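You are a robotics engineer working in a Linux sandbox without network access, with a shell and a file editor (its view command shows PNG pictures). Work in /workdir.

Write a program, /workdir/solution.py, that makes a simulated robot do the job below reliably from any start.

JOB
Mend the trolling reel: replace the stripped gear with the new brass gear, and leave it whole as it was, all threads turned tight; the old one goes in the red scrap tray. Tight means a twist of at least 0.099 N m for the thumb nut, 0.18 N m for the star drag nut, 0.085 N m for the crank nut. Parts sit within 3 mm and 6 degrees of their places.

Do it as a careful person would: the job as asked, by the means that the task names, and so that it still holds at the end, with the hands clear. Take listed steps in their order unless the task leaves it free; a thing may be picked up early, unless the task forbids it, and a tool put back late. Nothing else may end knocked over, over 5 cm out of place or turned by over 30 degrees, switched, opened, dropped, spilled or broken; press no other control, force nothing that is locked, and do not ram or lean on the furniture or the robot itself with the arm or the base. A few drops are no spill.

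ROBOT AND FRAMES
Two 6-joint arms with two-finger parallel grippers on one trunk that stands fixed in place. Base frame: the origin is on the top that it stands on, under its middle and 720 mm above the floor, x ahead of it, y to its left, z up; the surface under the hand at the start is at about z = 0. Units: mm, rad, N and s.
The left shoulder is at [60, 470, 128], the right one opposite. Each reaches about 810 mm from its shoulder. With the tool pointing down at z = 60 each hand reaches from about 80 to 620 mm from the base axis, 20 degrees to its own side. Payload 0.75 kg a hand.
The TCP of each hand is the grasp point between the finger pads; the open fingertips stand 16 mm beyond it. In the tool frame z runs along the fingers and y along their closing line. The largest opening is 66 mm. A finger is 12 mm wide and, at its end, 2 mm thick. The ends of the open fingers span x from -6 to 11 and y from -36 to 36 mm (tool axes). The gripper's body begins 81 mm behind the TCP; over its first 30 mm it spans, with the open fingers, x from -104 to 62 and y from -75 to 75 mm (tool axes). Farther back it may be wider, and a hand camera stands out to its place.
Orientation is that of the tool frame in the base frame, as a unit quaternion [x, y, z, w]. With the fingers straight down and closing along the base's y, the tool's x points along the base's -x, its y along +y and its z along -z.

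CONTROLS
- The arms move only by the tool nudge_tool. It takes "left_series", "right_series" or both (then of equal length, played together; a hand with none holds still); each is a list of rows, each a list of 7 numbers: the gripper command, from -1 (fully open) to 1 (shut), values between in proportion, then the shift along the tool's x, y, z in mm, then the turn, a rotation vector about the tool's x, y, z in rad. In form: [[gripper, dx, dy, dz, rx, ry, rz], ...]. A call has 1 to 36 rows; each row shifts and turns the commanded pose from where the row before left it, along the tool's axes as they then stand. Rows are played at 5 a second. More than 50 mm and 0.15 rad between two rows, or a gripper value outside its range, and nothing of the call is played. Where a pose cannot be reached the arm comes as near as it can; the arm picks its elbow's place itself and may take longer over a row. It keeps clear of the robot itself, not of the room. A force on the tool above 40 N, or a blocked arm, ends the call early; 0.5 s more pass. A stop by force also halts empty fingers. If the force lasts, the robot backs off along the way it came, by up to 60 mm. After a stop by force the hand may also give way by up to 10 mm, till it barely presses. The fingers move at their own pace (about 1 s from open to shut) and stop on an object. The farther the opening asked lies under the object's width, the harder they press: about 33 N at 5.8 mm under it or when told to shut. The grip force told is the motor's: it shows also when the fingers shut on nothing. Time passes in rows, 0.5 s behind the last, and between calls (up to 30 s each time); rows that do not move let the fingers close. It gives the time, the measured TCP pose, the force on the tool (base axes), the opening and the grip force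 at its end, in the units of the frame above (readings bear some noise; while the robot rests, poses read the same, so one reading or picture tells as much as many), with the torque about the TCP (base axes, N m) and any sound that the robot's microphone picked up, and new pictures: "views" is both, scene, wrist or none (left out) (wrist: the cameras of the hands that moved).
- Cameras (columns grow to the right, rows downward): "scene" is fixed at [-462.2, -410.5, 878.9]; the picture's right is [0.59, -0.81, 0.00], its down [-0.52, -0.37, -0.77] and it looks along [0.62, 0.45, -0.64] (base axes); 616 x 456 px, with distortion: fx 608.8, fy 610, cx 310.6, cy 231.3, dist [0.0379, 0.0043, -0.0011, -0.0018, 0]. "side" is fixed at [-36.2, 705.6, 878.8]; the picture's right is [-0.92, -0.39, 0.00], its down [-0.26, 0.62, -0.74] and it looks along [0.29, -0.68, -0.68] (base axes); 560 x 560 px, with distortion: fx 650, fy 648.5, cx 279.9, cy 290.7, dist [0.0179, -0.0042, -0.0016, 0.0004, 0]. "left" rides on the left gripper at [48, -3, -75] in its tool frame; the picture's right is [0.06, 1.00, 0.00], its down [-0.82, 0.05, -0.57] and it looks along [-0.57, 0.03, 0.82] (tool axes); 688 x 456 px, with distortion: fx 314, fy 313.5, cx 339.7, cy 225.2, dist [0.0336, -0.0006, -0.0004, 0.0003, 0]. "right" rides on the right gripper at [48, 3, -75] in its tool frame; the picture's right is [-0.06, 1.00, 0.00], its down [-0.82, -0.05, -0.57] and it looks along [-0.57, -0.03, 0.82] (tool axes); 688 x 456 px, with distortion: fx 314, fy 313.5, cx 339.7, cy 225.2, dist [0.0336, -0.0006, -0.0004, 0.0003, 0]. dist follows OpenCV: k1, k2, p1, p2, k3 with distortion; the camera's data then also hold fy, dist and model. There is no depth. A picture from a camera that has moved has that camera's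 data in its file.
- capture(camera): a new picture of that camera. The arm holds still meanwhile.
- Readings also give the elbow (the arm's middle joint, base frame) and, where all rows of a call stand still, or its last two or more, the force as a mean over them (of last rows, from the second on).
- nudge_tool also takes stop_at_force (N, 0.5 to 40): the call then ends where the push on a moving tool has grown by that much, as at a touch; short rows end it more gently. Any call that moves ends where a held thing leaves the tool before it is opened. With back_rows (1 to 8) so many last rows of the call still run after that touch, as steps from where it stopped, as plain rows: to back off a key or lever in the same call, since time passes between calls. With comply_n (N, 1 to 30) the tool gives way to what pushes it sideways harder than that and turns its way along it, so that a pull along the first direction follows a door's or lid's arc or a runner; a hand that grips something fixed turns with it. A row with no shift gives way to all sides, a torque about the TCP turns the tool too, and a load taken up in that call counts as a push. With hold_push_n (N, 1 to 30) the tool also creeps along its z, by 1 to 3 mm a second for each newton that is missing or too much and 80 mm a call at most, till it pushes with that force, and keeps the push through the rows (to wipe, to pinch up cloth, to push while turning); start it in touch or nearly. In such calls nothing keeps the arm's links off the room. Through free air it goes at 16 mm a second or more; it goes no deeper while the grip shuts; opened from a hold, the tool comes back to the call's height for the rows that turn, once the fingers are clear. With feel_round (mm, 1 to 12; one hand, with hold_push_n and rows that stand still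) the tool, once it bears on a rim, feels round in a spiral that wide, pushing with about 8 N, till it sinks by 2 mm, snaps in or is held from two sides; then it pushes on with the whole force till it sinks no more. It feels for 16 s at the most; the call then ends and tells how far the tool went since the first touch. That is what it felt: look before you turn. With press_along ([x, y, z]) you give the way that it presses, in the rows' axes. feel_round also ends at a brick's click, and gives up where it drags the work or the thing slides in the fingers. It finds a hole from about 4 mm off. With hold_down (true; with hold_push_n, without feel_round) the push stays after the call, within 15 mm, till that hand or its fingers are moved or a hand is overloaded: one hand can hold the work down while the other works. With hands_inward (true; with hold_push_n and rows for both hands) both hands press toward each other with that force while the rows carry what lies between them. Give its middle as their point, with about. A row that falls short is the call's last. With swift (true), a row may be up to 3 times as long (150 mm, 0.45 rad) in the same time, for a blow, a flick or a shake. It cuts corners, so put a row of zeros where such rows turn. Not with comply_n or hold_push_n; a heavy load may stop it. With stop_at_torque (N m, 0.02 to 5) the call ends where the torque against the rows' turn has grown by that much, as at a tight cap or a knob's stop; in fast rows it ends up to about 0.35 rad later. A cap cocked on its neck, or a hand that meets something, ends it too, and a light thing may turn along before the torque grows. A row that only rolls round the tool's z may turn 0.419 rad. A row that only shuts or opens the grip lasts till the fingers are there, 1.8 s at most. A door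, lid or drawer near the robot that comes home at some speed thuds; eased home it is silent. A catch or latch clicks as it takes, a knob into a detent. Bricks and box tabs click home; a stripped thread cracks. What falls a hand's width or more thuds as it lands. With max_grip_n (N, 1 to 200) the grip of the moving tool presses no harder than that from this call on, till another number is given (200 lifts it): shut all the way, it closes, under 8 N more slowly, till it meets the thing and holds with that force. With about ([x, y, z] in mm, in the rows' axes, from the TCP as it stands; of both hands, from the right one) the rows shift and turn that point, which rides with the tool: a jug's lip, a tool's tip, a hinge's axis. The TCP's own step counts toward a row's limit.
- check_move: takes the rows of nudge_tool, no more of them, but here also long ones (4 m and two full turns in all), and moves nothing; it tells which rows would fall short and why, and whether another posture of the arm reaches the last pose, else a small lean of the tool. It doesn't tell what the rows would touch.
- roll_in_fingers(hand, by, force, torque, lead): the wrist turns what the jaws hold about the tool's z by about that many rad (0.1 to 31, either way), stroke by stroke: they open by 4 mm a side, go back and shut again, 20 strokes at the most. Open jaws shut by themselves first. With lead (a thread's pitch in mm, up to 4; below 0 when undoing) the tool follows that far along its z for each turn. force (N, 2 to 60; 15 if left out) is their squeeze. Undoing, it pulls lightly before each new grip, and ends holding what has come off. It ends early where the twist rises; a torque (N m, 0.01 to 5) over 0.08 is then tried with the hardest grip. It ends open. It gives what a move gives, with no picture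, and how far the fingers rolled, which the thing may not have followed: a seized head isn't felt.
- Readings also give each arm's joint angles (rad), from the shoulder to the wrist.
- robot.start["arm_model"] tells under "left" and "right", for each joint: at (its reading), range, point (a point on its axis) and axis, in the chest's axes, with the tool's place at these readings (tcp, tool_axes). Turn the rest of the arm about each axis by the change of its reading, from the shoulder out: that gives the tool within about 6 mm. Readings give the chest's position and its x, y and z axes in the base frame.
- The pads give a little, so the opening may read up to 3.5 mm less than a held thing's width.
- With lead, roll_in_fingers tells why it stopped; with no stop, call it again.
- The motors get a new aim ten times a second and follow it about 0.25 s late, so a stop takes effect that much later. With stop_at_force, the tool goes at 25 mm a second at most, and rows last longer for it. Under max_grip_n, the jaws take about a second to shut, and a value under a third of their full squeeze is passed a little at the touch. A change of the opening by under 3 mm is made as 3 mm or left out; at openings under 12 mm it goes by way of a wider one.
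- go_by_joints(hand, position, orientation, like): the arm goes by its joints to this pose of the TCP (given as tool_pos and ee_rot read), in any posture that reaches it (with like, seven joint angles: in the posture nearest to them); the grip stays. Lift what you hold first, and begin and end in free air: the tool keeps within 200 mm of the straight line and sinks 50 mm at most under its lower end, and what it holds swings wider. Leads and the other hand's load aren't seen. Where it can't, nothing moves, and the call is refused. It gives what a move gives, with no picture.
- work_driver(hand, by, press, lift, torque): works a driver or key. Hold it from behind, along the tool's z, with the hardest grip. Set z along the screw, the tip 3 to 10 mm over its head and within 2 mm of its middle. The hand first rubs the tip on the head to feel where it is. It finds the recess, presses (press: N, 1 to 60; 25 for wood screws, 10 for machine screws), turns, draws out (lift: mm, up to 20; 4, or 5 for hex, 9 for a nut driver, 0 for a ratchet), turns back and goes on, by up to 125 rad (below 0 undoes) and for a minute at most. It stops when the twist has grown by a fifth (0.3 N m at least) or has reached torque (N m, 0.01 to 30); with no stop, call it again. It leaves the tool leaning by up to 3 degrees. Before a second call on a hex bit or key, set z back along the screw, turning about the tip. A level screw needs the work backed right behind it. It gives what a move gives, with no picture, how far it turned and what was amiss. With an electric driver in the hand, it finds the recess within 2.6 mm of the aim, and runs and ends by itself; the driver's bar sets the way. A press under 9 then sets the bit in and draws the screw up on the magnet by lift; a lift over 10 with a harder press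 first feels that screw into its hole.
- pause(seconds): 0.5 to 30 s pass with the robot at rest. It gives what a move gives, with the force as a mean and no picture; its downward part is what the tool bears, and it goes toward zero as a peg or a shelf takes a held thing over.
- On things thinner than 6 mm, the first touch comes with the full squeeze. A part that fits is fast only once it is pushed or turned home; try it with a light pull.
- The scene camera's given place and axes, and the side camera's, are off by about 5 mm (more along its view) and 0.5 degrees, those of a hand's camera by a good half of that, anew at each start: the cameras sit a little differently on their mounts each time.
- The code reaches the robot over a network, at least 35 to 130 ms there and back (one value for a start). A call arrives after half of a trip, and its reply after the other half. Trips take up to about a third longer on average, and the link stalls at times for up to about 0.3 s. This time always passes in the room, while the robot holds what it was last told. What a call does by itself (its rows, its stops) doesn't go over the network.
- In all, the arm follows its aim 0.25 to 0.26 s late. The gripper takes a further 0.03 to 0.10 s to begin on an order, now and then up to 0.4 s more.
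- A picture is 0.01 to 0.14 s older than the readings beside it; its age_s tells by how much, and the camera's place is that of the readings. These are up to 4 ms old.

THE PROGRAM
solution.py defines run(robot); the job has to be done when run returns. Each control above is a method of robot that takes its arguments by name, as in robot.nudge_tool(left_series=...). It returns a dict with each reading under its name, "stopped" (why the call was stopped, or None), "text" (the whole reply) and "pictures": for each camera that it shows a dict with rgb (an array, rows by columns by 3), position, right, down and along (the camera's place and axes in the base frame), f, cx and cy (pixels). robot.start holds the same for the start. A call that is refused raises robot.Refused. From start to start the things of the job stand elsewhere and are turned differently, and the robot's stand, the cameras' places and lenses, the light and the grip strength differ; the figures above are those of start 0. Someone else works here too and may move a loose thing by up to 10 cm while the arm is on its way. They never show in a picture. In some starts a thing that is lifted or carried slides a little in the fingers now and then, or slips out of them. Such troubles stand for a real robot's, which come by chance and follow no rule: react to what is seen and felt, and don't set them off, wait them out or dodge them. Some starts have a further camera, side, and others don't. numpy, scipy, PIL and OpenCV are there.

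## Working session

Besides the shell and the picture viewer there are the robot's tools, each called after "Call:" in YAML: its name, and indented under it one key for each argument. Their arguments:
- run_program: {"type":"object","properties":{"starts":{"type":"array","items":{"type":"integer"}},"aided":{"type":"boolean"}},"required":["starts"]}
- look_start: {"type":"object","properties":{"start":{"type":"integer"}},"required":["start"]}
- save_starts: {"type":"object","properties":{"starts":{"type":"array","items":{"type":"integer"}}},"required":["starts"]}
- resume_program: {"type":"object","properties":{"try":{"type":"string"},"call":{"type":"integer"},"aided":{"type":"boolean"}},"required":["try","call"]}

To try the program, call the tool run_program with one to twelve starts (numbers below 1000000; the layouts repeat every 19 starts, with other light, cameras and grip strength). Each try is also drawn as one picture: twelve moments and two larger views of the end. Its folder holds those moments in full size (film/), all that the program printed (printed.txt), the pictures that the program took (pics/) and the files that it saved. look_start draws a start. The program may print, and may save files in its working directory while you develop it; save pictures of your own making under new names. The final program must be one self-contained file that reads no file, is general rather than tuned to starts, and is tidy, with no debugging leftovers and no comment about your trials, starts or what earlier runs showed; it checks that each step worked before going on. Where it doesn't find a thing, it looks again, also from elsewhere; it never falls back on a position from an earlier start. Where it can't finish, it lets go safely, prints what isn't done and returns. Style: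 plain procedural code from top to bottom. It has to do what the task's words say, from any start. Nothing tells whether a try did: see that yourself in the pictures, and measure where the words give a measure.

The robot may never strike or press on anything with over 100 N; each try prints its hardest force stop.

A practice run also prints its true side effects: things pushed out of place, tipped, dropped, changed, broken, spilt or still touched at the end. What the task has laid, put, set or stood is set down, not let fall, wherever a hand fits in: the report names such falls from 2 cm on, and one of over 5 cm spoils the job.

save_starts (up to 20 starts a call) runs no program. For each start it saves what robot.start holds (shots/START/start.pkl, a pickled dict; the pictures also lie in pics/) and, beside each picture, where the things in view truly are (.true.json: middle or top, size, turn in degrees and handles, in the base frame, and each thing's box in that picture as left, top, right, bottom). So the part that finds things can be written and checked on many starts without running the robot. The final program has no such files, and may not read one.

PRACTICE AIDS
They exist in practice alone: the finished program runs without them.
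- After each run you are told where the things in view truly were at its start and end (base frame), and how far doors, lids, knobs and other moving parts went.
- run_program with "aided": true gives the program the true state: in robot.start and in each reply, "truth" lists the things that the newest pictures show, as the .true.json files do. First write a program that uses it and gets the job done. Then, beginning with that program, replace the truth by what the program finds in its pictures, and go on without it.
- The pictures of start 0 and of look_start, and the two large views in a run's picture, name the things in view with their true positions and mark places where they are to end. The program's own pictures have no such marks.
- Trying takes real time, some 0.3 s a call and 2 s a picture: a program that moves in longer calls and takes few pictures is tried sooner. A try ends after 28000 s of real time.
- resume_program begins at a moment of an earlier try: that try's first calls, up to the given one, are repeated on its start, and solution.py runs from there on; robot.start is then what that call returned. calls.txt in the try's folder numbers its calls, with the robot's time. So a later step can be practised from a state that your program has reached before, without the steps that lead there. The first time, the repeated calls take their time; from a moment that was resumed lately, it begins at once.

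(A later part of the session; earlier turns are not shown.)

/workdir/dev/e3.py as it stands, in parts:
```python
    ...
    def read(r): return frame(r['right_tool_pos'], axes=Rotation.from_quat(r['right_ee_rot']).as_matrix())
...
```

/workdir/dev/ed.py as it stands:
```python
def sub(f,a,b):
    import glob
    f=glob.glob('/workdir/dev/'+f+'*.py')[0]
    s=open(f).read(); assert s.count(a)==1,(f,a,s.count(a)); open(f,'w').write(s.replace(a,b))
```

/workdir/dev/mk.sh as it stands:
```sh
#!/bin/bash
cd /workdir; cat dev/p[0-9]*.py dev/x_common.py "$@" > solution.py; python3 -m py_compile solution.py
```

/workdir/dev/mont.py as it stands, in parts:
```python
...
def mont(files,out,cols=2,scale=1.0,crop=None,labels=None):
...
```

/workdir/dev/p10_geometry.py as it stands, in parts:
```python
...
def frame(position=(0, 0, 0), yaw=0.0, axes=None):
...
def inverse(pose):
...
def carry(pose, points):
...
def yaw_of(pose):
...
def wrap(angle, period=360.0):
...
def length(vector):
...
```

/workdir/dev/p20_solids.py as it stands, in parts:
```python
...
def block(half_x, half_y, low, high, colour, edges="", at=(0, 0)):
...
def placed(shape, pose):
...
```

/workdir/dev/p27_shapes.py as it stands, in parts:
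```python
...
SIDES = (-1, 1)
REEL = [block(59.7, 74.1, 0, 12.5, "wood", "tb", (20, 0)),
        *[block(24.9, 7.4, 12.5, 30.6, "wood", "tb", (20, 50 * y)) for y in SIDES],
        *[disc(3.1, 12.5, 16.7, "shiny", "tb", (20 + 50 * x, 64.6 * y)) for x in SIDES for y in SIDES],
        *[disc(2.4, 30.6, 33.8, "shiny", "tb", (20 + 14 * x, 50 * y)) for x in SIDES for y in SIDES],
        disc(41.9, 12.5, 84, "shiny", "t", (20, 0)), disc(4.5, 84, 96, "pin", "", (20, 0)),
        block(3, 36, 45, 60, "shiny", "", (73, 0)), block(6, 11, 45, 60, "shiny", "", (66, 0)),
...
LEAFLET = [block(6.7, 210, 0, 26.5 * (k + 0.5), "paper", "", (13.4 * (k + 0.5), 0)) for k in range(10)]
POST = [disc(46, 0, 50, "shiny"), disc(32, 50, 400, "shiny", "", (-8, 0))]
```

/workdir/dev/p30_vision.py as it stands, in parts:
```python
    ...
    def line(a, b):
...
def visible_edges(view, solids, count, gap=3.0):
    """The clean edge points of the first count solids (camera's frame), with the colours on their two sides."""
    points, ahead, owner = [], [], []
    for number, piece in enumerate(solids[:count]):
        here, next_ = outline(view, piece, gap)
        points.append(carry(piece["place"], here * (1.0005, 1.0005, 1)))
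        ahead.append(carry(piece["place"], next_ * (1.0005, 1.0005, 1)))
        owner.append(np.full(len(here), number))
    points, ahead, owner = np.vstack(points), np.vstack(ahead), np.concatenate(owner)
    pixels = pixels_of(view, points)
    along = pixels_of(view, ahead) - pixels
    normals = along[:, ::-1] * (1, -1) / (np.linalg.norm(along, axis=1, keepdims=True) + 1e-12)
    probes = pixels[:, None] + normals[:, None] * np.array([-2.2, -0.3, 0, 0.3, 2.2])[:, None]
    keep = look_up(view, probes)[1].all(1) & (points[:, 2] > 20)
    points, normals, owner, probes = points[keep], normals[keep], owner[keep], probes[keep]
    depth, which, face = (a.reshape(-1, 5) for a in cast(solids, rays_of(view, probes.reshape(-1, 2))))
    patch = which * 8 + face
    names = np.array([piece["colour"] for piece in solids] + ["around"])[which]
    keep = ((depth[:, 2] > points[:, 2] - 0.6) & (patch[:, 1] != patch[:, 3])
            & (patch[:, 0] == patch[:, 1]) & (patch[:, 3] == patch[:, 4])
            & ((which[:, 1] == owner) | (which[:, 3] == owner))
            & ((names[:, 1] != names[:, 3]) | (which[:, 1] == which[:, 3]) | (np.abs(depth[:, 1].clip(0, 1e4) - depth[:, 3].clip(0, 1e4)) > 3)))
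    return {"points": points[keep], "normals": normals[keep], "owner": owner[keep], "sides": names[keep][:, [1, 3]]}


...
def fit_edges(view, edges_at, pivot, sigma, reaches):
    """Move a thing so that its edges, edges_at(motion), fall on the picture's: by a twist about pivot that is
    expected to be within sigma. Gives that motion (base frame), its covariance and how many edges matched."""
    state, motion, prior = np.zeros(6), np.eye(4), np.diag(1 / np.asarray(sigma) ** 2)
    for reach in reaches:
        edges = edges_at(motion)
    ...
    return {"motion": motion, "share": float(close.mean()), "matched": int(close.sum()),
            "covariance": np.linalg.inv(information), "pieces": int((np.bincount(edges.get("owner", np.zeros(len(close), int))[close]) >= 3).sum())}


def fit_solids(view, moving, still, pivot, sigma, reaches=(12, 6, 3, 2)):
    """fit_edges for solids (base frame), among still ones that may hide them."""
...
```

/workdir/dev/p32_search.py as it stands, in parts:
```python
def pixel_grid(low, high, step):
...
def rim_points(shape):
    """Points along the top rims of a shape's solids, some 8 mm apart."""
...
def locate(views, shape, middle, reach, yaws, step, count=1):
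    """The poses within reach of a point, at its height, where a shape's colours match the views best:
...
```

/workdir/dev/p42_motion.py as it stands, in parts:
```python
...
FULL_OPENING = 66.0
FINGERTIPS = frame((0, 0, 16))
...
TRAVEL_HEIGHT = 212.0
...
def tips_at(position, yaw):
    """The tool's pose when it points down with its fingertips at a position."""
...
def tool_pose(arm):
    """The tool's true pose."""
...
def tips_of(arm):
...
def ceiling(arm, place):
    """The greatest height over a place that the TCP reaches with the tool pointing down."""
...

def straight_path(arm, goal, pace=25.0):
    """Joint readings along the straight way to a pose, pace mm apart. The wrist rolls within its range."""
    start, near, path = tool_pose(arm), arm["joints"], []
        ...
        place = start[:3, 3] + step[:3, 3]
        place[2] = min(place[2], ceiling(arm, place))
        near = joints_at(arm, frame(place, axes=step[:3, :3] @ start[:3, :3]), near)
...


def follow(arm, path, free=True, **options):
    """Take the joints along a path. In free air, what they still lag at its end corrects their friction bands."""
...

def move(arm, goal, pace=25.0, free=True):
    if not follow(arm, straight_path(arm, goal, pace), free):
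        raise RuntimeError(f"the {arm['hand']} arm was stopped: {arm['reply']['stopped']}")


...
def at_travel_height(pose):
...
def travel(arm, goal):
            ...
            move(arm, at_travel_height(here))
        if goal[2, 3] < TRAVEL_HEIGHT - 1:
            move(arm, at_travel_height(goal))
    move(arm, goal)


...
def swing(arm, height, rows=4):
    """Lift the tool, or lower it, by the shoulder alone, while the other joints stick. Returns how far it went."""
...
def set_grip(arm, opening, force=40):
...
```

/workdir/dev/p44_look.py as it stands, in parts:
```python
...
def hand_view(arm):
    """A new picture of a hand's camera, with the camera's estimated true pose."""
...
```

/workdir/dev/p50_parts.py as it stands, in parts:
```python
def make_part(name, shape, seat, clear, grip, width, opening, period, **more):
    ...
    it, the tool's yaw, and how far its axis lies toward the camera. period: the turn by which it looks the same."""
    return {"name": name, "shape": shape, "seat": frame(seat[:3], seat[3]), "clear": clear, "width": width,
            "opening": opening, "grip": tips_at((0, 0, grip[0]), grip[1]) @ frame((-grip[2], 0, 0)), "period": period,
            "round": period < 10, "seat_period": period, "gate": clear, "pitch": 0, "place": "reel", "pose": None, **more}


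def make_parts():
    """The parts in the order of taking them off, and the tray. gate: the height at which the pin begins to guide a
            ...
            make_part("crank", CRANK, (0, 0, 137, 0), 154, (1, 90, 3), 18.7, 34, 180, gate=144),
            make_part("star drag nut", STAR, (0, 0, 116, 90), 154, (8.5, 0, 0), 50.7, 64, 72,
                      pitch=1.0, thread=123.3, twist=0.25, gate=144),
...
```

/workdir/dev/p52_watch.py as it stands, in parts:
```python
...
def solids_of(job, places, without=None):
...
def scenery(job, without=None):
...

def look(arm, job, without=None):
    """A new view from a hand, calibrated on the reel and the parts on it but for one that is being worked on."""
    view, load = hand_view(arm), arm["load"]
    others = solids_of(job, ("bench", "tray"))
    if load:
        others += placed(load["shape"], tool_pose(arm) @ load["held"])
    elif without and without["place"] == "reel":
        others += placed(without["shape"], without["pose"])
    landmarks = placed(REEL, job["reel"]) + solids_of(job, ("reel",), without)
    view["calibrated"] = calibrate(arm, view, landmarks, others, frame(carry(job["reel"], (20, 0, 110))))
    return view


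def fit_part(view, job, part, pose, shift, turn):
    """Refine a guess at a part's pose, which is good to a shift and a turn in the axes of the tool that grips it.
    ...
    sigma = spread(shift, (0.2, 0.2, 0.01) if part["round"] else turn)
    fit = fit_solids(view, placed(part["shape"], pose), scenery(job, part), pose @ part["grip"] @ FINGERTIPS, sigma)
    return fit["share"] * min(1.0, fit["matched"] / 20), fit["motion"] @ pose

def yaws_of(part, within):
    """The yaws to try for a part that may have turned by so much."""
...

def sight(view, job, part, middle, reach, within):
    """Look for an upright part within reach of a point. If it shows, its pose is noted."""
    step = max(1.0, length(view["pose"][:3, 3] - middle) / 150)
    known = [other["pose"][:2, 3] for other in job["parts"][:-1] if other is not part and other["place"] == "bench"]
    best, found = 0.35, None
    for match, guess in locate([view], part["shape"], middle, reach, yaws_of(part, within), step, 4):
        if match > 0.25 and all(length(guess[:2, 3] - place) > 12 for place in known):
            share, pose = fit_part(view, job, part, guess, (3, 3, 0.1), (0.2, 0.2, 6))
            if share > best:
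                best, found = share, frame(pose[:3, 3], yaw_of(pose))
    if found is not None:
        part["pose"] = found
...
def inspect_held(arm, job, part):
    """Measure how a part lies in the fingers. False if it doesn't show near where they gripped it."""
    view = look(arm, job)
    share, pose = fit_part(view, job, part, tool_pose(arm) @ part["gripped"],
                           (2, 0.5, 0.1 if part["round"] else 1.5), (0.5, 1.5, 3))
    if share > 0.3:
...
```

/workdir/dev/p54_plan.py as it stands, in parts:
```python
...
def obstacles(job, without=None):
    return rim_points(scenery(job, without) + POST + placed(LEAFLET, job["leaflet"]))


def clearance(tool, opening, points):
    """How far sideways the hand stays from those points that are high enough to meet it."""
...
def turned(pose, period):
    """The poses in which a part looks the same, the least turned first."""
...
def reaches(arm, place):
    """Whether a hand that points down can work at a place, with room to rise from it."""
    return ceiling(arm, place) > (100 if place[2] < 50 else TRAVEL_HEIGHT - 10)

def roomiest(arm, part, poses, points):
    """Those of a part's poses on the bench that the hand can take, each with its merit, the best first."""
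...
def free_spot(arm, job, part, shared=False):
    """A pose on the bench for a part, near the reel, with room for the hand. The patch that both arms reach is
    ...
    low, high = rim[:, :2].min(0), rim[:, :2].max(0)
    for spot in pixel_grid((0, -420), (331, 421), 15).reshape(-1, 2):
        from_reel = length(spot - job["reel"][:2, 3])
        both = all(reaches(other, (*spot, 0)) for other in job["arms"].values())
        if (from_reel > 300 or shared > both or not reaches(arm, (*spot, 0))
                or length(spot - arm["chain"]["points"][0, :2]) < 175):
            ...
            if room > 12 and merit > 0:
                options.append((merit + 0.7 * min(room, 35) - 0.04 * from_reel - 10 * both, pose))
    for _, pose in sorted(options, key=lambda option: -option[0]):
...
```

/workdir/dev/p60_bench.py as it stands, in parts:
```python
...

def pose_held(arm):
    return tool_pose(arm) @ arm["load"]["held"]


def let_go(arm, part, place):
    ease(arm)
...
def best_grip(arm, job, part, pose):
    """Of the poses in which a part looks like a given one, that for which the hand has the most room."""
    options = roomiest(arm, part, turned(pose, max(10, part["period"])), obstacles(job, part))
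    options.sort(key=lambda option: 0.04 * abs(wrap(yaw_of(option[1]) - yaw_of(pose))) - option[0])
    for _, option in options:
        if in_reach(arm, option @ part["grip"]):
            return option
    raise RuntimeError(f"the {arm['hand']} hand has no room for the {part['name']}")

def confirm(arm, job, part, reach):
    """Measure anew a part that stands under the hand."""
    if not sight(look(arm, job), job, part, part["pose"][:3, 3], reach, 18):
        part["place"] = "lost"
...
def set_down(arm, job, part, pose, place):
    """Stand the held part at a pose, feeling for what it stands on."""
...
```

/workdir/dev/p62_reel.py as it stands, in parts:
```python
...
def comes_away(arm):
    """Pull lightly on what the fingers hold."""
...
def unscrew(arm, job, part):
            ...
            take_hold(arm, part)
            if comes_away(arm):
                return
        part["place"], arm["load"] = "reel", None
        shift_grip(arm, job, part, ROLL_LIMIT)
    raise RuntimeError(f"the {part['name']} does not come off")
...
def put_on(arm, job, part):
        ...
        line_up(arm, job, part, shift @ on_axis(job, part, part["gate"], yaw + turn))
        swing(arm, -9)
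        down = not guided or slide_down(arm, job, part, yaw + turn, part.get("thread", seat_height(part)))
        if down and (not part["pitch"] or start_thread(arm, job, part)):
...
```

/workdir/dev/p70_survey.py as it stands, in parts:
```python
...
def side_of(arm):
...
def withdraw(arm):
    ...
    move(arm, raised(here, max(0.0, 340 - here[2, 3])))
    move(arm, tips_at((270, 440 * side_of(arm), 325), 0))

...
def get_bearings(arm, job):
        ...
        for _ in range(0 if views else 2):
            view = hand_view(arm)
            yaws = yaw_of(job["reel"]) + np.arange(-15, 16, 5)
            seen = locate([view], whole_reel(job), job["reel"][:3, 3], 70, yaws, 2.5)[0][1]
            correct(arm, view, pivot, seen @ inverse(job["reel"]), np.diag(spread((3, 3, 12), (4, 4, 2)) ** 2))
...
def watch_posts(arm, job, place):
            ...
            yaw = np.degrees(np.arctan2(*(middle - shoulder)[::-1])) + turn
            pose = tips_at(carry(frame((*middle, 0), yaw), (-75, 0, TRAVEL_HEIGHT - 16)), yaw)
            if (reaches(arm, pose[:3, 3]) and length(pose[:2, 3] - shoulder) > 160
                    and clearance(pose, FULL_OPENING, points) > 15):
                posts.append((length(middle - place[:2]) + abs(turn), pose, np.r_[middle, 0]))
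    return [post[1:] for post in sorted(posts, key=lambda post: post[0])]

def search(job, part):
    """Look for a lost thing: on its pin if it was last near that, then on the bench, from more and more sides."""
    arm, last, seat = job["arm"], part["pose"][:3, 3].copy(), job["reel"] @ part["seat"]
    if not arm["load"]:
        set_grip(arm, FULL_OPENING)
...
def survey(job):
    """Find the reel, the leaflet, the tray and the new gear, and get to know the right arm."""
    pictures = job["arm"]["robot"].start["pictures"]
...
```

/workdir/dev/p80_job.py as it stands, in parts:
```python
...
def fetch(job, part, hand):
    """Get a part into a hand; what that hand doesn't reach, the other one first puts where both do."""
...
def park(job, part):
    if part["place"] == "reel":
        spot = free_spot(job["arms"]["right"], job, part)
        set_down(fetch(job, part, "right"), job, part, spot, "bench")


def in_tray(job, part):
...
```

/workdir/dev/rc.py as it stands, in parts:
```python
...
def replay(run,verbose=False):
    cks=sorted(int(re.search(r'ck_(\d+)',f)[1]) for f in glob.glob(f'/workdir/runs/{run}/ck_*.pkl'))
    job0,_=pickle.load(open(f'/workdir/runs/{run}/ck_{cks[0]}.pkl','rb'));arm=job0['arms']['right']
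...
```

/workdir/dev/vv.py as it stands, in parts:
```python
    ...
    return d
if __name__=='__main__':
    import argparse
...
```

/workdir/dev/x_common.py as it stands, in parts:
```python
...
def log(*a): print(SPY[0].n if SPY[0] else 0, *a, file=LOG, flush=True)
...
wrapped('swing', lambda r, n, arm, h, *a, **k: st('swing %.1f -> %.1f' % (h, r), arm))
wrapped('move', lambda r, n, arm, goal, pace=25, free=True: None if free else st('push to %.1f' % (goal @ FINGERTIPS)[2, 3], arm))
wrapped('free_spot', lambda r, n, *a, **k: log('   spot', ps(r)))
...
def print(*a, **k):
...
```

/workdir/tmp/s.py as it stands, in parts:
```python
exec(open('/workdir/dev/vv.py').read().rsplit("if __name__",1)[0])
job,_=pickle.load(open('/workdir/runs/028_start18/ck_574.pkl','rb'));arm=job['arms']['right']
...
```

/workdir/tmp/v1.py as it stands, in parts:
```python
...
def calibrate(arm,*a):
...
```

View /workdir/tmp/a.png

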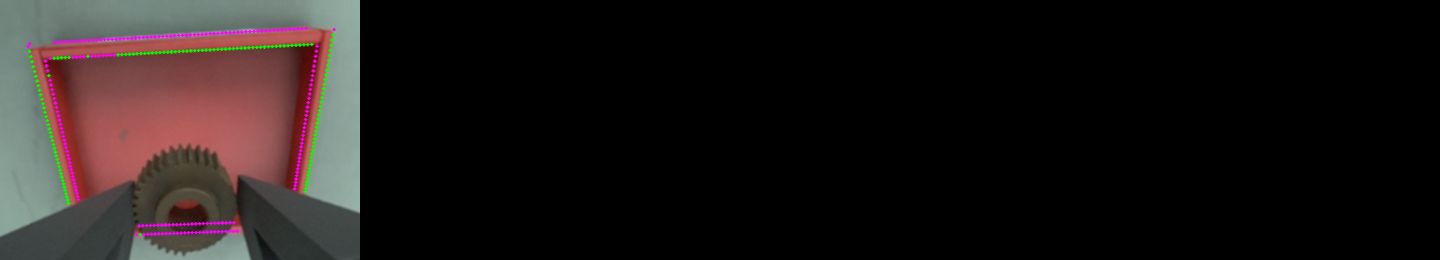

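```bash
cd /workdir && python3 - <<'EOF'
import re,glob,numpy as np,collections
np.set_printoptions(precision=1,suppress=True,linewidth=200)
S=collections.defaultdict(list)
for f in sorted(glob.glob('runs/02[78]*/log.txt')):
    L=open(f).read().split('\n');prev=None;ctx=''
    for i,l in enumerate(L):
        m=re.match(r'\d+ > (take_off|pick_up) ([a-z ]+) (left|right)',l)
        if m: prev=None;ctx=(m[2],m[1])
        if ' held True' in l:
            h=np.array(re.search(r'True \[(.*?)\]',l)[1].split(),float)
            if prev is None: S[ctx].append(h)
            elif abs(h-prev).max()>0.8: print(f[9:-8],l.split()[0],ctx,prev,'->',h)
            prev=h
for k,v in S.items(): v=np.array(v);print(k,len(v),'x',np.percentile(v[:,0],[0,50,100]),'z',np.percentile(v[:,2],[0,50,100]))
EOF
python3 dev/stats.py 027 028 | tail -20
```

```text
start11 516 ('side cover', 'pick_up') [ 3.9  0.1 22.9] -> [ 5.   0.  22.9]
start6 1030 ('crank nut', 'pick_up') [-0.2 -0.3  5.3] -> [-1.2 -0.4  5.2]
('crank nut', 'take_off') 15 x [-1.2  0.2  1.2] z [4.2 5.1 6.4]
('crank', 'take_off') 15 x [2.3 3.1 3.9] z [0.2 1.5 2. ]
('star drag nut', 'take_off') 15 x [-2.  -0.2  2.1] z [ 7.4  9.9 12.1]
('thumb nut', 'take_off') 29 x [-1.5 -0.2  0.8] z [4.7 6.6 8.1]
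('side cover', 'take_off') 15 x [2.4 3.4 4. ] z [21.  22.2 25.7]
('old gear', 'take_off') 15 x [1.5 2.5 3.6] z [3.3 4.2 4.9]
('old gear', 'pick_up') 10 x [-0.2  2.   2.8] z [3.3 4.5 5.7]
('new gear', 'pick_up') 13 x [-0.5  1.7  3.1] z [3.7 4.5 6.2]
('side cover', 'pick_up') 11 x [1.8 3.3 4.9] z [21.7 22.7 24.9]
('thumb nut', 'pick_up') 19 x [-0.8 -0.1  1.2] z [5.7 6.9 8.8]
('star drag nut', 'pick_up') 6 x [-0.1  0.2  0.3] z [7.7 8.2 9.3]
('crank', 'pick_up') 6 x [2.2 3.1 4. ] z [0.5 2.5 3.6]
('crank nut', 'pick_up') 6 x [-0.5 -0.1  0.4] z [4.1 5.1 5.4]
  old gear       n= 25 | 0.30 0.37 0.46 0.55 0.56 | -4.60 -1.70 1.40 3.64 8.50
  new gear       n= 47 | 0.30 0.46 0.70 0.76 0.81 | -6.40 -4.60 -0.70 1.50 2.10
sight: match share
  scrap tray     n= 53 | 0.00 0.33 0.70 0.86 0.93 | 0.00 0.26 0.45 0.73 0.89
  new gear       n= 51 | 0.00 0.66 0.84 0.88 0.92 | 0.00 0.42 0.74 0.85 0.95
  crank nut      n= 29 | 0.83 0.86 0.88 0.92 0.94 | 0.48 0.63 0.76 0.82 0.85
  crank          n= 31 | 0.51 0.60 0.66 0.74 0.78 | 0.40 0.62 0.73 0.83 0.86
  star drag nut  n= 29 | 0.86 0.87 0.89 0.91 0.92 | 0.59 0.65 0.73 0.81 0.85
  thumb nut      n=532 | 0.00 0.82 0.86 0.90 0.94 | 0.00 0.00 0.00 0.85 1.00
  side cover     n= 69 | 0.80 0.83 0.87 0.92 0.93 | 0.54 0.55 0.80 0.92 0.97
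  old gear       n= 88 | 0.73 0.77 0.85 0.88 0.91 | 0.27 0.37 0.66 0.79 0.89
false: match share
  scrap tray     n=127 | 0.00 0.00 0.33 0.61 0.79 | 0.00 0.00 0.00 0.23 0.63
  new gear       n= 89 | 0.00 0.00 0.00 0.59 0.79 | 0.00 0.00 0.00 0.10 0.86
  crank nut      n=236 | 0.00 0.00 0.00 0.66 0.74 | 0.00 0.00 0.00 0.11 0.29
  crank          n=  6 | 0.00 0.00 0.00 0.33 0.65 | 0.01 0.06 0.17 0.34 0.39
  thumb nut      n=1659 | 0.00 0.00 0.00 0.00 0.88 | 0.00 0.00 0.00 0.00 0.72
  side cover     n= 37 | 0.00 0.00 0.00 0.00 0.00 | 0.00 0.00 0.02 0.08 0.32
  old gear       n= 54 | 0.00 0.00 0.00 0.75 0.84 | 0.00 0.00 0.04 0.30 0.51
  star drag nut  n=  1 | 0.82 0.82 0.82 0.82 0.82 | 0.50 0.50 0.50 0.50 0.50
```

```bash
cd /workdir && for p in "thumb nut" "crank nut"; do echo $p; cat runs/02[78]*/log.txt | awk -v p="$p" '/> put_on/{on=index($0,p)} /< put_on|> take_off|> pick_up/{on=0} on&&/swing -9/{s=$5} on&&/< start_thread/{printf "%s:%s ", s, substr($5,1,1)}'; echo; done; cat runs/02[78]*/log.txt | grep "< put_on\|> put_on" | awk '/> put_on/{n=$4" "$5} /< put_on/{a[n]=a[n]" "$4} END{for(k in a)print k,a[k]}'
```

```text
thumb nut
-7.4:T -7.6:T -5.0:T -6.8:T -6.6:T -5.6:T -5.9:T -5.7:T -9.5:F -8.0:F -9.1:F -6.3:F -7.5:F -9.6:F -8.5:F -10.4:F -7.2:F -8.0:F -5.6:T -6.2:T -8.5:T -6.4:T -7.7:T -7.2:T -8.6:T -5.7:T -6.0:T 
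crank nut
-5.9:T -5.8:T -7.5:T -5.5:T -5.9:T -7.4:T 
star drag  24 19 22 27 32 23
new gear  24 23 23 38 20 45 22 31 25 25 35 22 23
crank right  29 34 20 30 30 31
crank nut  13 17 23 12 25 12
side cover  24 23 18 33 28 22 26 38 35 26 36
thumb nut  14 17 15 20 15 12 17 15 14 26 14 15 17 18 16 17 16
```

```bash
cd /workdir && cat > tmp/e.py <<'EOF'
exec(open('/workdir/dev/ed.py').read())
sub('p30',''', "pieces": int((np.bincount(edges.get("owner", np.zeros(len(close), int))[close]) >= 3).sum())}''','}')
# far and small things keep their crowded edges
sub('p30','''    keep = ((depth[:, 2] > points[:, 2] - 0.6) & (patch[:, 1] != patch[:, 3])
            & (patch[:, 0] == patch[:, 1]) & (patch[:, 3] == patch[:, 4])
            & ((which[:, 1] == owner) | (which[:, 3] == owner))
            & ((names[:, 1] != names[:, 3]) | (which[:, 1] == which[:, 3]) | (np.abs(depth[:, 1].clip(0, 1e4) - depth[:, 3].clip(0, 1e4)) > 3)))
''','''    apart = np.abs(np.diff(depth[:, [1, 3]].clip(0, 1e4))[:, 0]) > 3
    keep = ((depth[:, 2] > points[:, 2] - 0.6) & (patch[:, 1] != patch[:, 3])
            & ((which[:, 1] == owner) | (which[:, 3] == owner))
            & ((names[:, 1] != names[:, 3]) | (which[:, 1] == which[:, 3]) | apart))
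    clean = keep & (patch[:, 0] == patch[:, 1]) & (patch[:, 3] == patch[:, 4])
    keep = clean if clean.sum() >= 12 else keep
''')
sub('p30','''    """The clean edge points of the first count solids (camera's frame), with the colours on their two sides."""''',
'''    """The edge points of the first count solids (camera's frame), with the colours on their two sides. Those with
    another edge close by are left out, if enough remain."""''')
sub('p27','block(59.7, 74.1, 0, 12.5, "wood", "tb", (20, 0))','block(59.7, 74.1, 0, 12.5, "wood", "t", (20, 0))')
# calibration only over the reel
sub('p52','''def look(arm, job, without=None):
    """A new view from a hand, calibrated on the reel and the parts on it but for one that is being worked on."""
    view, load = hand_view(arm), arm["load"]
    others = solids_of(job, ("bench", "tray"))
    if load:
        others += placed(load["shape"], tool_pose(arm) @ load["held"])
    elif without and without["place"] == "reel":
        others += placed(without["shape"], without["pose"])
    landmarks = placed(REEL, job["reel"]) + solids_of(job, ("reel",), without)
    view["calibrated"] = calibrate(arm, view, landmarks, others, frame(carry(job["reel"], (20, 0, 110))))
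    return view
''','''def calibrate_on_reel(arm, job, view, without=None):
    """Calibrate on the reel and the parts on it, but for one that is being worked on."""
    landmarks = placed(REEL, job["reel"]) + solids_of(job, ("reel",), without)
    others = solids_of(job, ("bench", "tray", arm["hand"]))
    if without and without["place"] == "reel":
        others += placed(without["shape"], without["pose"])
    return calibrate(arm, view, landmarks, others, frame(carry(job["reel"], (20, 0, 110))))


def look(arm, job, without=None):
    """A new view from a hand. Only over the reel does enough of it show to calibrate on."""
    view = hand_view(arm)
    if arm["load"]:
        arm["load"]["pose"] = pose_held(arm)
    if length(tips_of(arm)[:2] - carry(job["reel"], (20, 0, 0))[:2]) < 70:
        calibrate_on_reel(arm, job, view, without)
    return view
''')
sub('p60','''def pose_held(arm):
    return tool_pose(arm) @ arm["load"]["held"]


''','')
sub('p52','''def calibrate_on_reel(''','''def pose_held(arm):
    return tool_pose(arm) @ arm["load"]["held"]


def calibrate_on_reel(''')
sub('p52','''    fit = fit_solids(view, placed(part["shape"], pose), scenery(job, part), pose @ part["grip"] @ FINGERTIPS, sigma)
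''','''    others = scenery(job, part) + solids_of(job, job["arms"], part)
    fit = fit_solids(view, placed(part["shape"], pose), others, pose @ part["grip"] @ FINGERTIPS, sigma)
''')
sub('p52','''def sight(view, job, part, middle, reach, within):
    """Look for an upright part within reach of a point. If it shows, its pose is noted."""
    step = max(1.0, length(view["pose"][:3, 3] - middle) / 150)
    known = [other["pose"][:2, 3] for other in job["parts"][:-1] if other is not part and other["place"] == "bench"]
    best, found = 0.35, None
    for match, guess in locate([view], part["shape"], middle, reach, yaws_of(part, within), step, 4):
        if match > 0.25 and all(length(guess[:2, 3] - place) > 12 for place in known):
            share, pose = fit_part(view, job, part, guess, (3, 3, 0.1), (0.2, 0.2, 6))
            if share > best:
                best, found = share, frame(pose[:3, 3], yaw_of(pose))
''','''def same_outline(part, pose, yaws):
    """The poses that colour can't tell from a given one: the cover is one red disc, wherever its boss lies."""
    if part["period"] < 360:
        return [pose]
    middle = frame(part["shape"][0]["place"][:3, 3] * (1, 1, 0))
    return [frame((pose @ middle)[:3, 3], yaw) @ inverse(middle) for yaw in yaws[::2]]


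def sight(view, job, part, middle, reach, within, least=0.35):
    """Look for an upright part within reach of a point. If at least a share of its edges shows, its pose is noted."""
    step, yaws = max(1.0, length(view["pose"][:3, 3] - middle) / 150), yaws_of(part, within)
    known = [other["pose"][:2, 3] for other in job["parts"][:-1] if other is not part and other["place"] == "bench"]
    best, found = least, None
    for match, guess in locate([view], part["shape"], middle, reach, yaws, step, 4):
        if match > 0.4 and all(length(guess[:2, 3] - place) > 12 for place in known):
            for start in same_outline(part, guess, yaws):
                share, pose = fit_part(view, job, part, start, (3, 3, 0.1), (0.2, 0.2, 6))
                if share > best:
                    best, found = share, frame(pose[:3, 3], yaw_of(pose))
''')
sub('p70','''        view = look(arm, job)
        views += [view] * view["calibrated"]
''','''        view = hand_view(arm)
        views += [view] * calibrate_on_reel(arm, job, view)
''')
sub('p60','''part["pose"][:3, 3], reach, 18):''','''part["pose"][:3, 3], reach, 18, 0.22):''')
# travel keeps its height
sub('p42','''def straight_path(arm, goal, pace=25.0):
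    """Joint readings along the straight way to a pose, pace mm apart. The wrist rolls within its range."""''',
'''def straight_path(arm, goal, pace=25.0, lowest=-np.inf):
    """Joint readings along the straight way to a pose, pace mm apart, at a lowest height where the arm reaches
    that. The wrist rolls within its range."""''')
sub('p42','place[2] = min(place[2], ceiling(arm, place))','place[2] = min(max(place[2], lowest), ceiling(arm, place))')
sub('p42','''def move(arm, goal, pace=25.0, free=True):
    if not follow(arm, straight_path(arm, goal, pace), free):''','''def move(arm, goal, pace=25.0, free=True, lowest=-np.inf):
    if not follow(arm, straight_path(arm, goal, pace, lowest), free):''')
sub('p42','''        if goal[2, 3] < TRAVEL_HEIGHT - 1:
            move(arm, at_travel_height(goal))
    move(arm, goal)
''','''        move(arm, at_travel_height(goal), lowest=TRAVEL_HEIGHT - 10)
        if goal[2, 3] > TRAVEL_HEIGHT - 1:
            return
    move(arm, goal)
''')
sub('p70','''    move(arm, tips_at((270, 440 * side_of(arm), 325), 0))''','''    move(arm, tips_at((270, 440 * side_of(arm), 325), 0), lowest=340)''')
# watch posts
sub('p70','''            pose = tips_at(carry(frame((*middle, 0), yaw), (-75, 0, TRAVEL_HEIGHT - 16)), yaw)
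            if (reaches(arm, pose[:3, 3]) and length(pose[:2, 3] - shoulder) > 160
                    and clearance(pose, FULL_OPENING, points) > 15):
''','''            spot = carry(frame((*middle, 0), yaw), (-20, 0, 0))
            pose = tips_at((*spot[:2], min(TRAVEL_HEIGHT, ceiling(arm, spot)) - 16), yaw)
            if pose[2, 3] > 120 and length(spot[:2] - shoulder) > 160 and clearance(pose, FULL_OPENING, points) > 15:
''')
sub('p54','''    return ceiling(arm, place) > (100 if place[2] < 50 else TRAVEL_HEIGHT - 10)''','''    return ceiling(arm, place) > (120 if place[2] < 50 else TRAVEL_HEIGHT - 10)''')
# star grip, firm carrying grip, dip
sub('p50','(0, 0, 116, 90), 154, (8.5, 0, 0)','(0, 0, 116, 90), 154, (8.5, 0, -1.5)')
sub('p62','''            if comes_away(arm):
                return
''','''            if comes_away(arm):
                set_grip(arm, 0)
                return
''')
sub('p62','''        swing(arm, -9)
''','''        if swing(arm, -9) < -8 and not guided:
            swing(arm, -4)
''')
# the cover may be gripped from other sides
sub('p60','''    """Of the poses in which a part looks like a given one, that for which the hand has the most room."""
    options = roomiest(arm, part, turned(pose, max(10, part["period"])), obstacles(job, part))
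    options.sort(key=lambda option: 0.04 * abs(wrap(yaw_of(option[1]) - yaw_of(pose))) - option[0])
    for _, option in options:
        if in_reach(arm, option @ part["grip"]):
            return option
''','''    """Of the poses in which a part looks like a given one, that for which the hand has the most room. The cover
    has one such pose only, but its round boss may be gripped from another side."""
    for turn in (0, 180, 45, -45, 135, -135, 90, -90) if part["period"] == 360 else (0,):
        part["grip"] = frame(yaw=turn) @ part["usual_grip"]
        options = roomiest(arm, part, turned(pose, max(10, part["period"])), obstacles(job, part))
        options.sort(key=lambda option: 0.04 * abs(wrap(yaw_of(option[1]) - yaw_of(pose))) - option[0])
        for merit, option in options:
            if merit > -12 and in_reach(arm, option @ part["grip"]):
                return option
''')
sub('p50','''    return {"name": name, "shape": shape, "seat": frame(seat[:3], seat[3]), "clear": clear, "width": width,
            "opening": opening, "grip": tips_at((0, 0, grip[0]), grip[1]) @ frame((-grip[2], 0, 0)), "period": period,
            "round": period < 10, "seat_period": period, "gate": clear, "pitch": 0, "place": "reel", "pose": None, **more}
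''','''    grip = tips_at((0, 0, grip[0]), grip[1]) @ frame((-grip[2], 0, 0))
    return {"name": name, "shape": shape, "seat": frame(seat[:3], seat[3]), "clear": clear, "width": width,
            "opening": opening, "grip": grip, "usual_grip": grip, "period": period, "round": period < 10,
            "seat_period": period, "gate": clear, "pitch": 0, "place": "reel", "pose": None, **more}
''')
# parking away from the bench's rear edge and the post
sub('p54','''                options.append((merit + 0.7 * min(room, 35) - 0.04 * from_reel - 10 * both, pose))''',
'''                cramped = max(0.0, 30 + high[0] - spot[0]) + max(0.0, 170 - length(spot))
                options.append((merit + 0.7 * min(room, 35) - 0.04 * from_reel - 0.3 * cramped - 10 * both, pose))''')
sub('x_common',"lambda r, n, arm, goal, pace=25, free=True: None","lambda r, n, arm, goal, pace=25, free=True, **k: None")
EOF
python3 tmp/e.py && dev/mk.sh && python3 dev/undef.py
cat > dev/t_park.py <<'EOF'
"""simulate the parking order on the survey checkpoints and draw it"""
exec(open('/workdir/dev/vv.py').read().rsplit("if __name__",1)[0])
import re
in_reach=lambda *a:True
ims=[]
for run in sorted(glob.glob('/workdir/runs/02[78]*')):
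    ck=min(glob.glob(run+'/ck_*.pkl'),key=lambda f:int(re.search(r'ck_(\d+)',f)[1]));job,_=pickle.load(open(ck,'rb'))
    for v in job['views']: v['rgb']=v['rgb'].astype(np.float32)
    for a,b in zip(job['parts'],make_parts()): a.update({k:v for k,v in b.items() if k not in('place','pose')})
    arm=job['arms']['right']
    for p in job['parts'][:7]:
        try: p['pose']=free_spot(arm,job,p,p['name']=='old gear');p['place']='bench'
        except RuntimeError as e: print(run,e)
    im=np.full((720,420,3),255,np.uint8);P=lambda q:(int(q[0]+70),int(220-q[1]))
    for q in rim_points(scenery(job)+POST+placed(LEAFLET,job['leaflet'])[:1]): cv2.circle(im,P(q),2,(0,0,0),-1)
    cv2.circle(im,P((60,-470)),100,(0,0,255),2);cv2.line(im,P((-55,300)),P((-55,-600)),(255,0,0),2)
    cv2.putText(im,run.split('_')[1],(200,30),0,1,(0,0,255),2);ims.append(cv2.resize(im,None,fx=.45,fy=.45,interpolation=cv2.INTER_AREA))
mont(ims,'/workdir/tmp/a.png',8,1)
EOF
python3 dev/t_park.py
```

```text
undefined []
unused ['load', 'snap']
/workdir/runs/027_start9 there is no room on the bench for the side cover
/workdir/runs/027_start9 there is no room on the bench for the old gear
```

View /workdir/tmp/a.png

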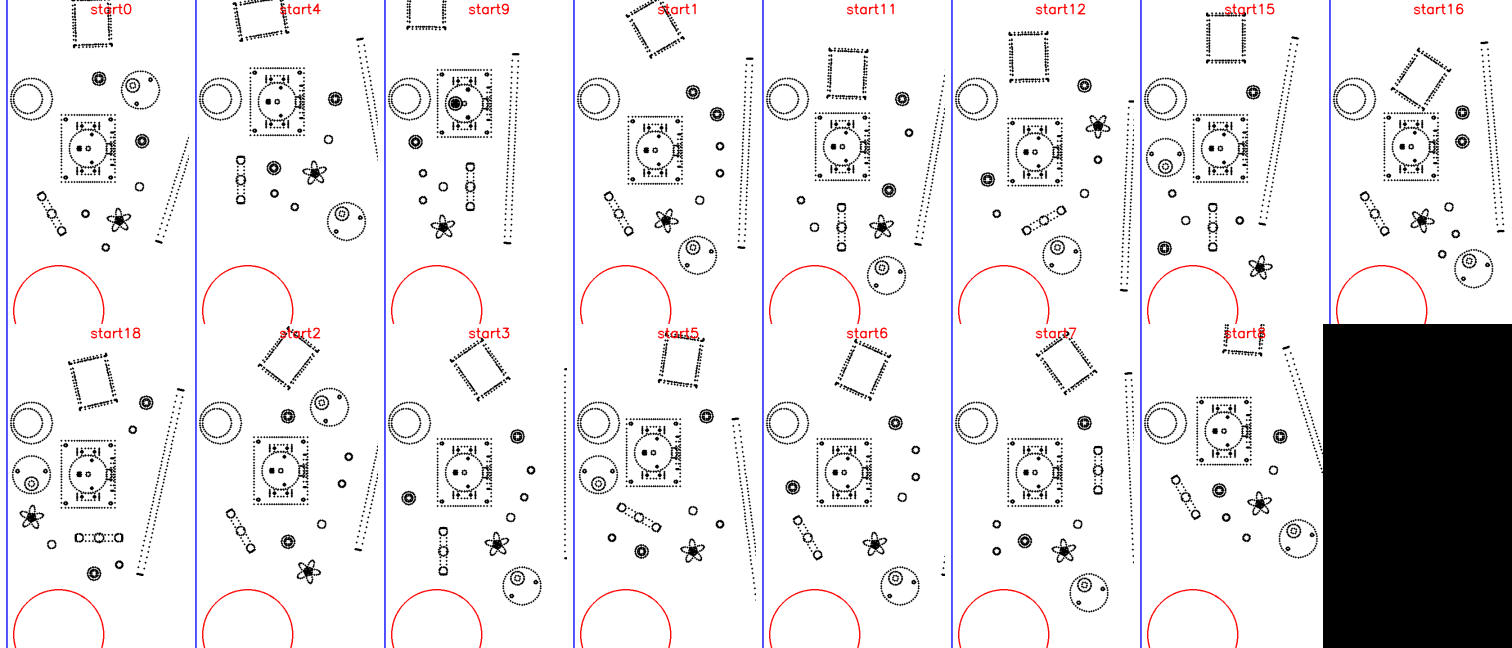

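```bash
cd /workdir && cat > dev/moves.py <<'EOF'
"""when did things on the bench change place between kept views, without the hand"""
import pickle,glob,sys,re,numpy as np
for run in sorted(sum([glob.glob(f'/workdir/runs/{r}*') for r in sys.argv[1:]],[])):
    last={};steps=[(int(l.split()[0]),l.split(' ',1)[1].strip()) for l in open(run+'/log.txt') if re.match(r'\d+ > ',l)]
    for f in sorted(glob.glob(run+'/v/*.pkl')):
        n=int(f[-8:-4]);d=pickle.load(open(f,'rb'))
        for t in d['truth'] or []:
            c=t.get('centre') or t.get('top');k=t['name'];z=t.get('foot_top_z',[0])[0]
            if k=='thumb nut' or 'leaflet' in k: continue
            if k in last and z<5 and last[k][2]<5 and np.hypot(*(np.array(c[:2])-last[k][1][:2]))>14:
                print(run.split('/')[-1],k,last[k][0],'->',n,last[k][1][:2],c[:2],'yaw',last[k][3],t['yaw'],'tilt',t.get('tilt'),[s for s in steps if s[0]<n][-1])
            last[k]=(n,c,z,t['yaw'])
EOF
python3 dev/moves.py 027 028
```

```text
027_start0 new brass gear 481 -> 484 [245.0, -94.0] [295.0, -34.0] yaw -46.0 -43.0 tilt 0 (476, '> pick_up new gear right')
027_start4 reel crank 821 -> 824 [47.0, -184.0] [58.0, -246.0] yaw -90.0 -90.0 tilt 0 (815, '> pick_up crank right')
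028_start11 new brass gear 430 -> 436 [228.0, -207.0] [235.0, -112.0] yaw -160.0 -159.0 tilt 0 (430, '> pick_up new gear right')
028_start16 reel side cover 559 -> 565 [260.0, -366.0] [233.0, -442.0] yaw 150.0 149.0 tilt 0 (559, '> pick_up side cover right')
028_start6 crank nut 981 -> 987 [15.0, -209.0] [-39.0, -271.0] yaw -68.0 -65.0 tilt 0 (975, '> pick_up crank nut right')
```

```bash
cd /workdir && cat > tmp/e.py <<'EOF'
exec(open('/workdir/dev/ed.py').read())
sub('p54','''    return rim_points(scenery(job, without) + POST + placed(LEAFLET, job["leaflet"]))
''','''    """Points on all that is in a hand's way, spots that are kept for parts included."""
    kept = [piece for part in job["parts"] if "spot" in part and part is not without
            for piece in placed(part["shape"], part["spot"])]
    return rim_points(scenery(job, without) + kept + POST + placed(LEAFLET, job["leaflet"]))
''')
sub('p54','pixel_grid((0, -420), (331, 421), 15)','pixel_grid((0, -480), (391, 481), 15)')
sub('p54','from_reel > 300 or','from_reel > 380 or')
sub('p54','- 10 * both','- 25 * both')
sub('p70','''            search(job, part)
''','''            search(job, part)
    for part in sorted(job["parts"][:6], key=lambda part: -np.ptp(rim_points(part["shape"])[:, :2], axis=0).prod()):
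        part["spot"] = free_spot(arm, job, part)
''')
sub('p70','''    """Find the reel, the leaflet, the tray and the new gear, and get to know the right arm."""''',
'''    """Find the reel, the leaflet, the tray and the new gear, get to know the right arm, and keep a spot on the
    bench for each part that is to come off, the largest first."""''')
sub('p80','''    if part["place"] == "reel":
        spot = free_spot(job["arms"]["right"], job, part)
        set_down(fetch(job, part, "right"), job, part, spot, "bench")
''','''    if part["place"] == "reel":
        spot = free_spot(job["arms"]["right"], job, part)
        set_down(fetch(job, part, "right"), job, part, spot, "bench")
    del part["spot"]
''')
s=open('/workdir/dev/t_park.py').read()
s=s.replace("""    for p in job['parts'][:7]:
""","""    for p in sorted(job["parts"][:6], key=lambda part: -np.ptp(rim_points(part["shape"])[:, :2], axis=0).prod()): p['spot']=free_spot(arm,job,p)
    for p in job['parts'][:7]:
""").replace("p['place']='bench'","p['place']='bench';p.pop('spot',0)")
open('/workdir/dev/t_park.py','w').write(s)
EOF
python3 tmp/e.py && time python3 dev/t_park.py
```

```text
real	2m40.933s
user	2m41.003s
sys	0m0.076s
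```

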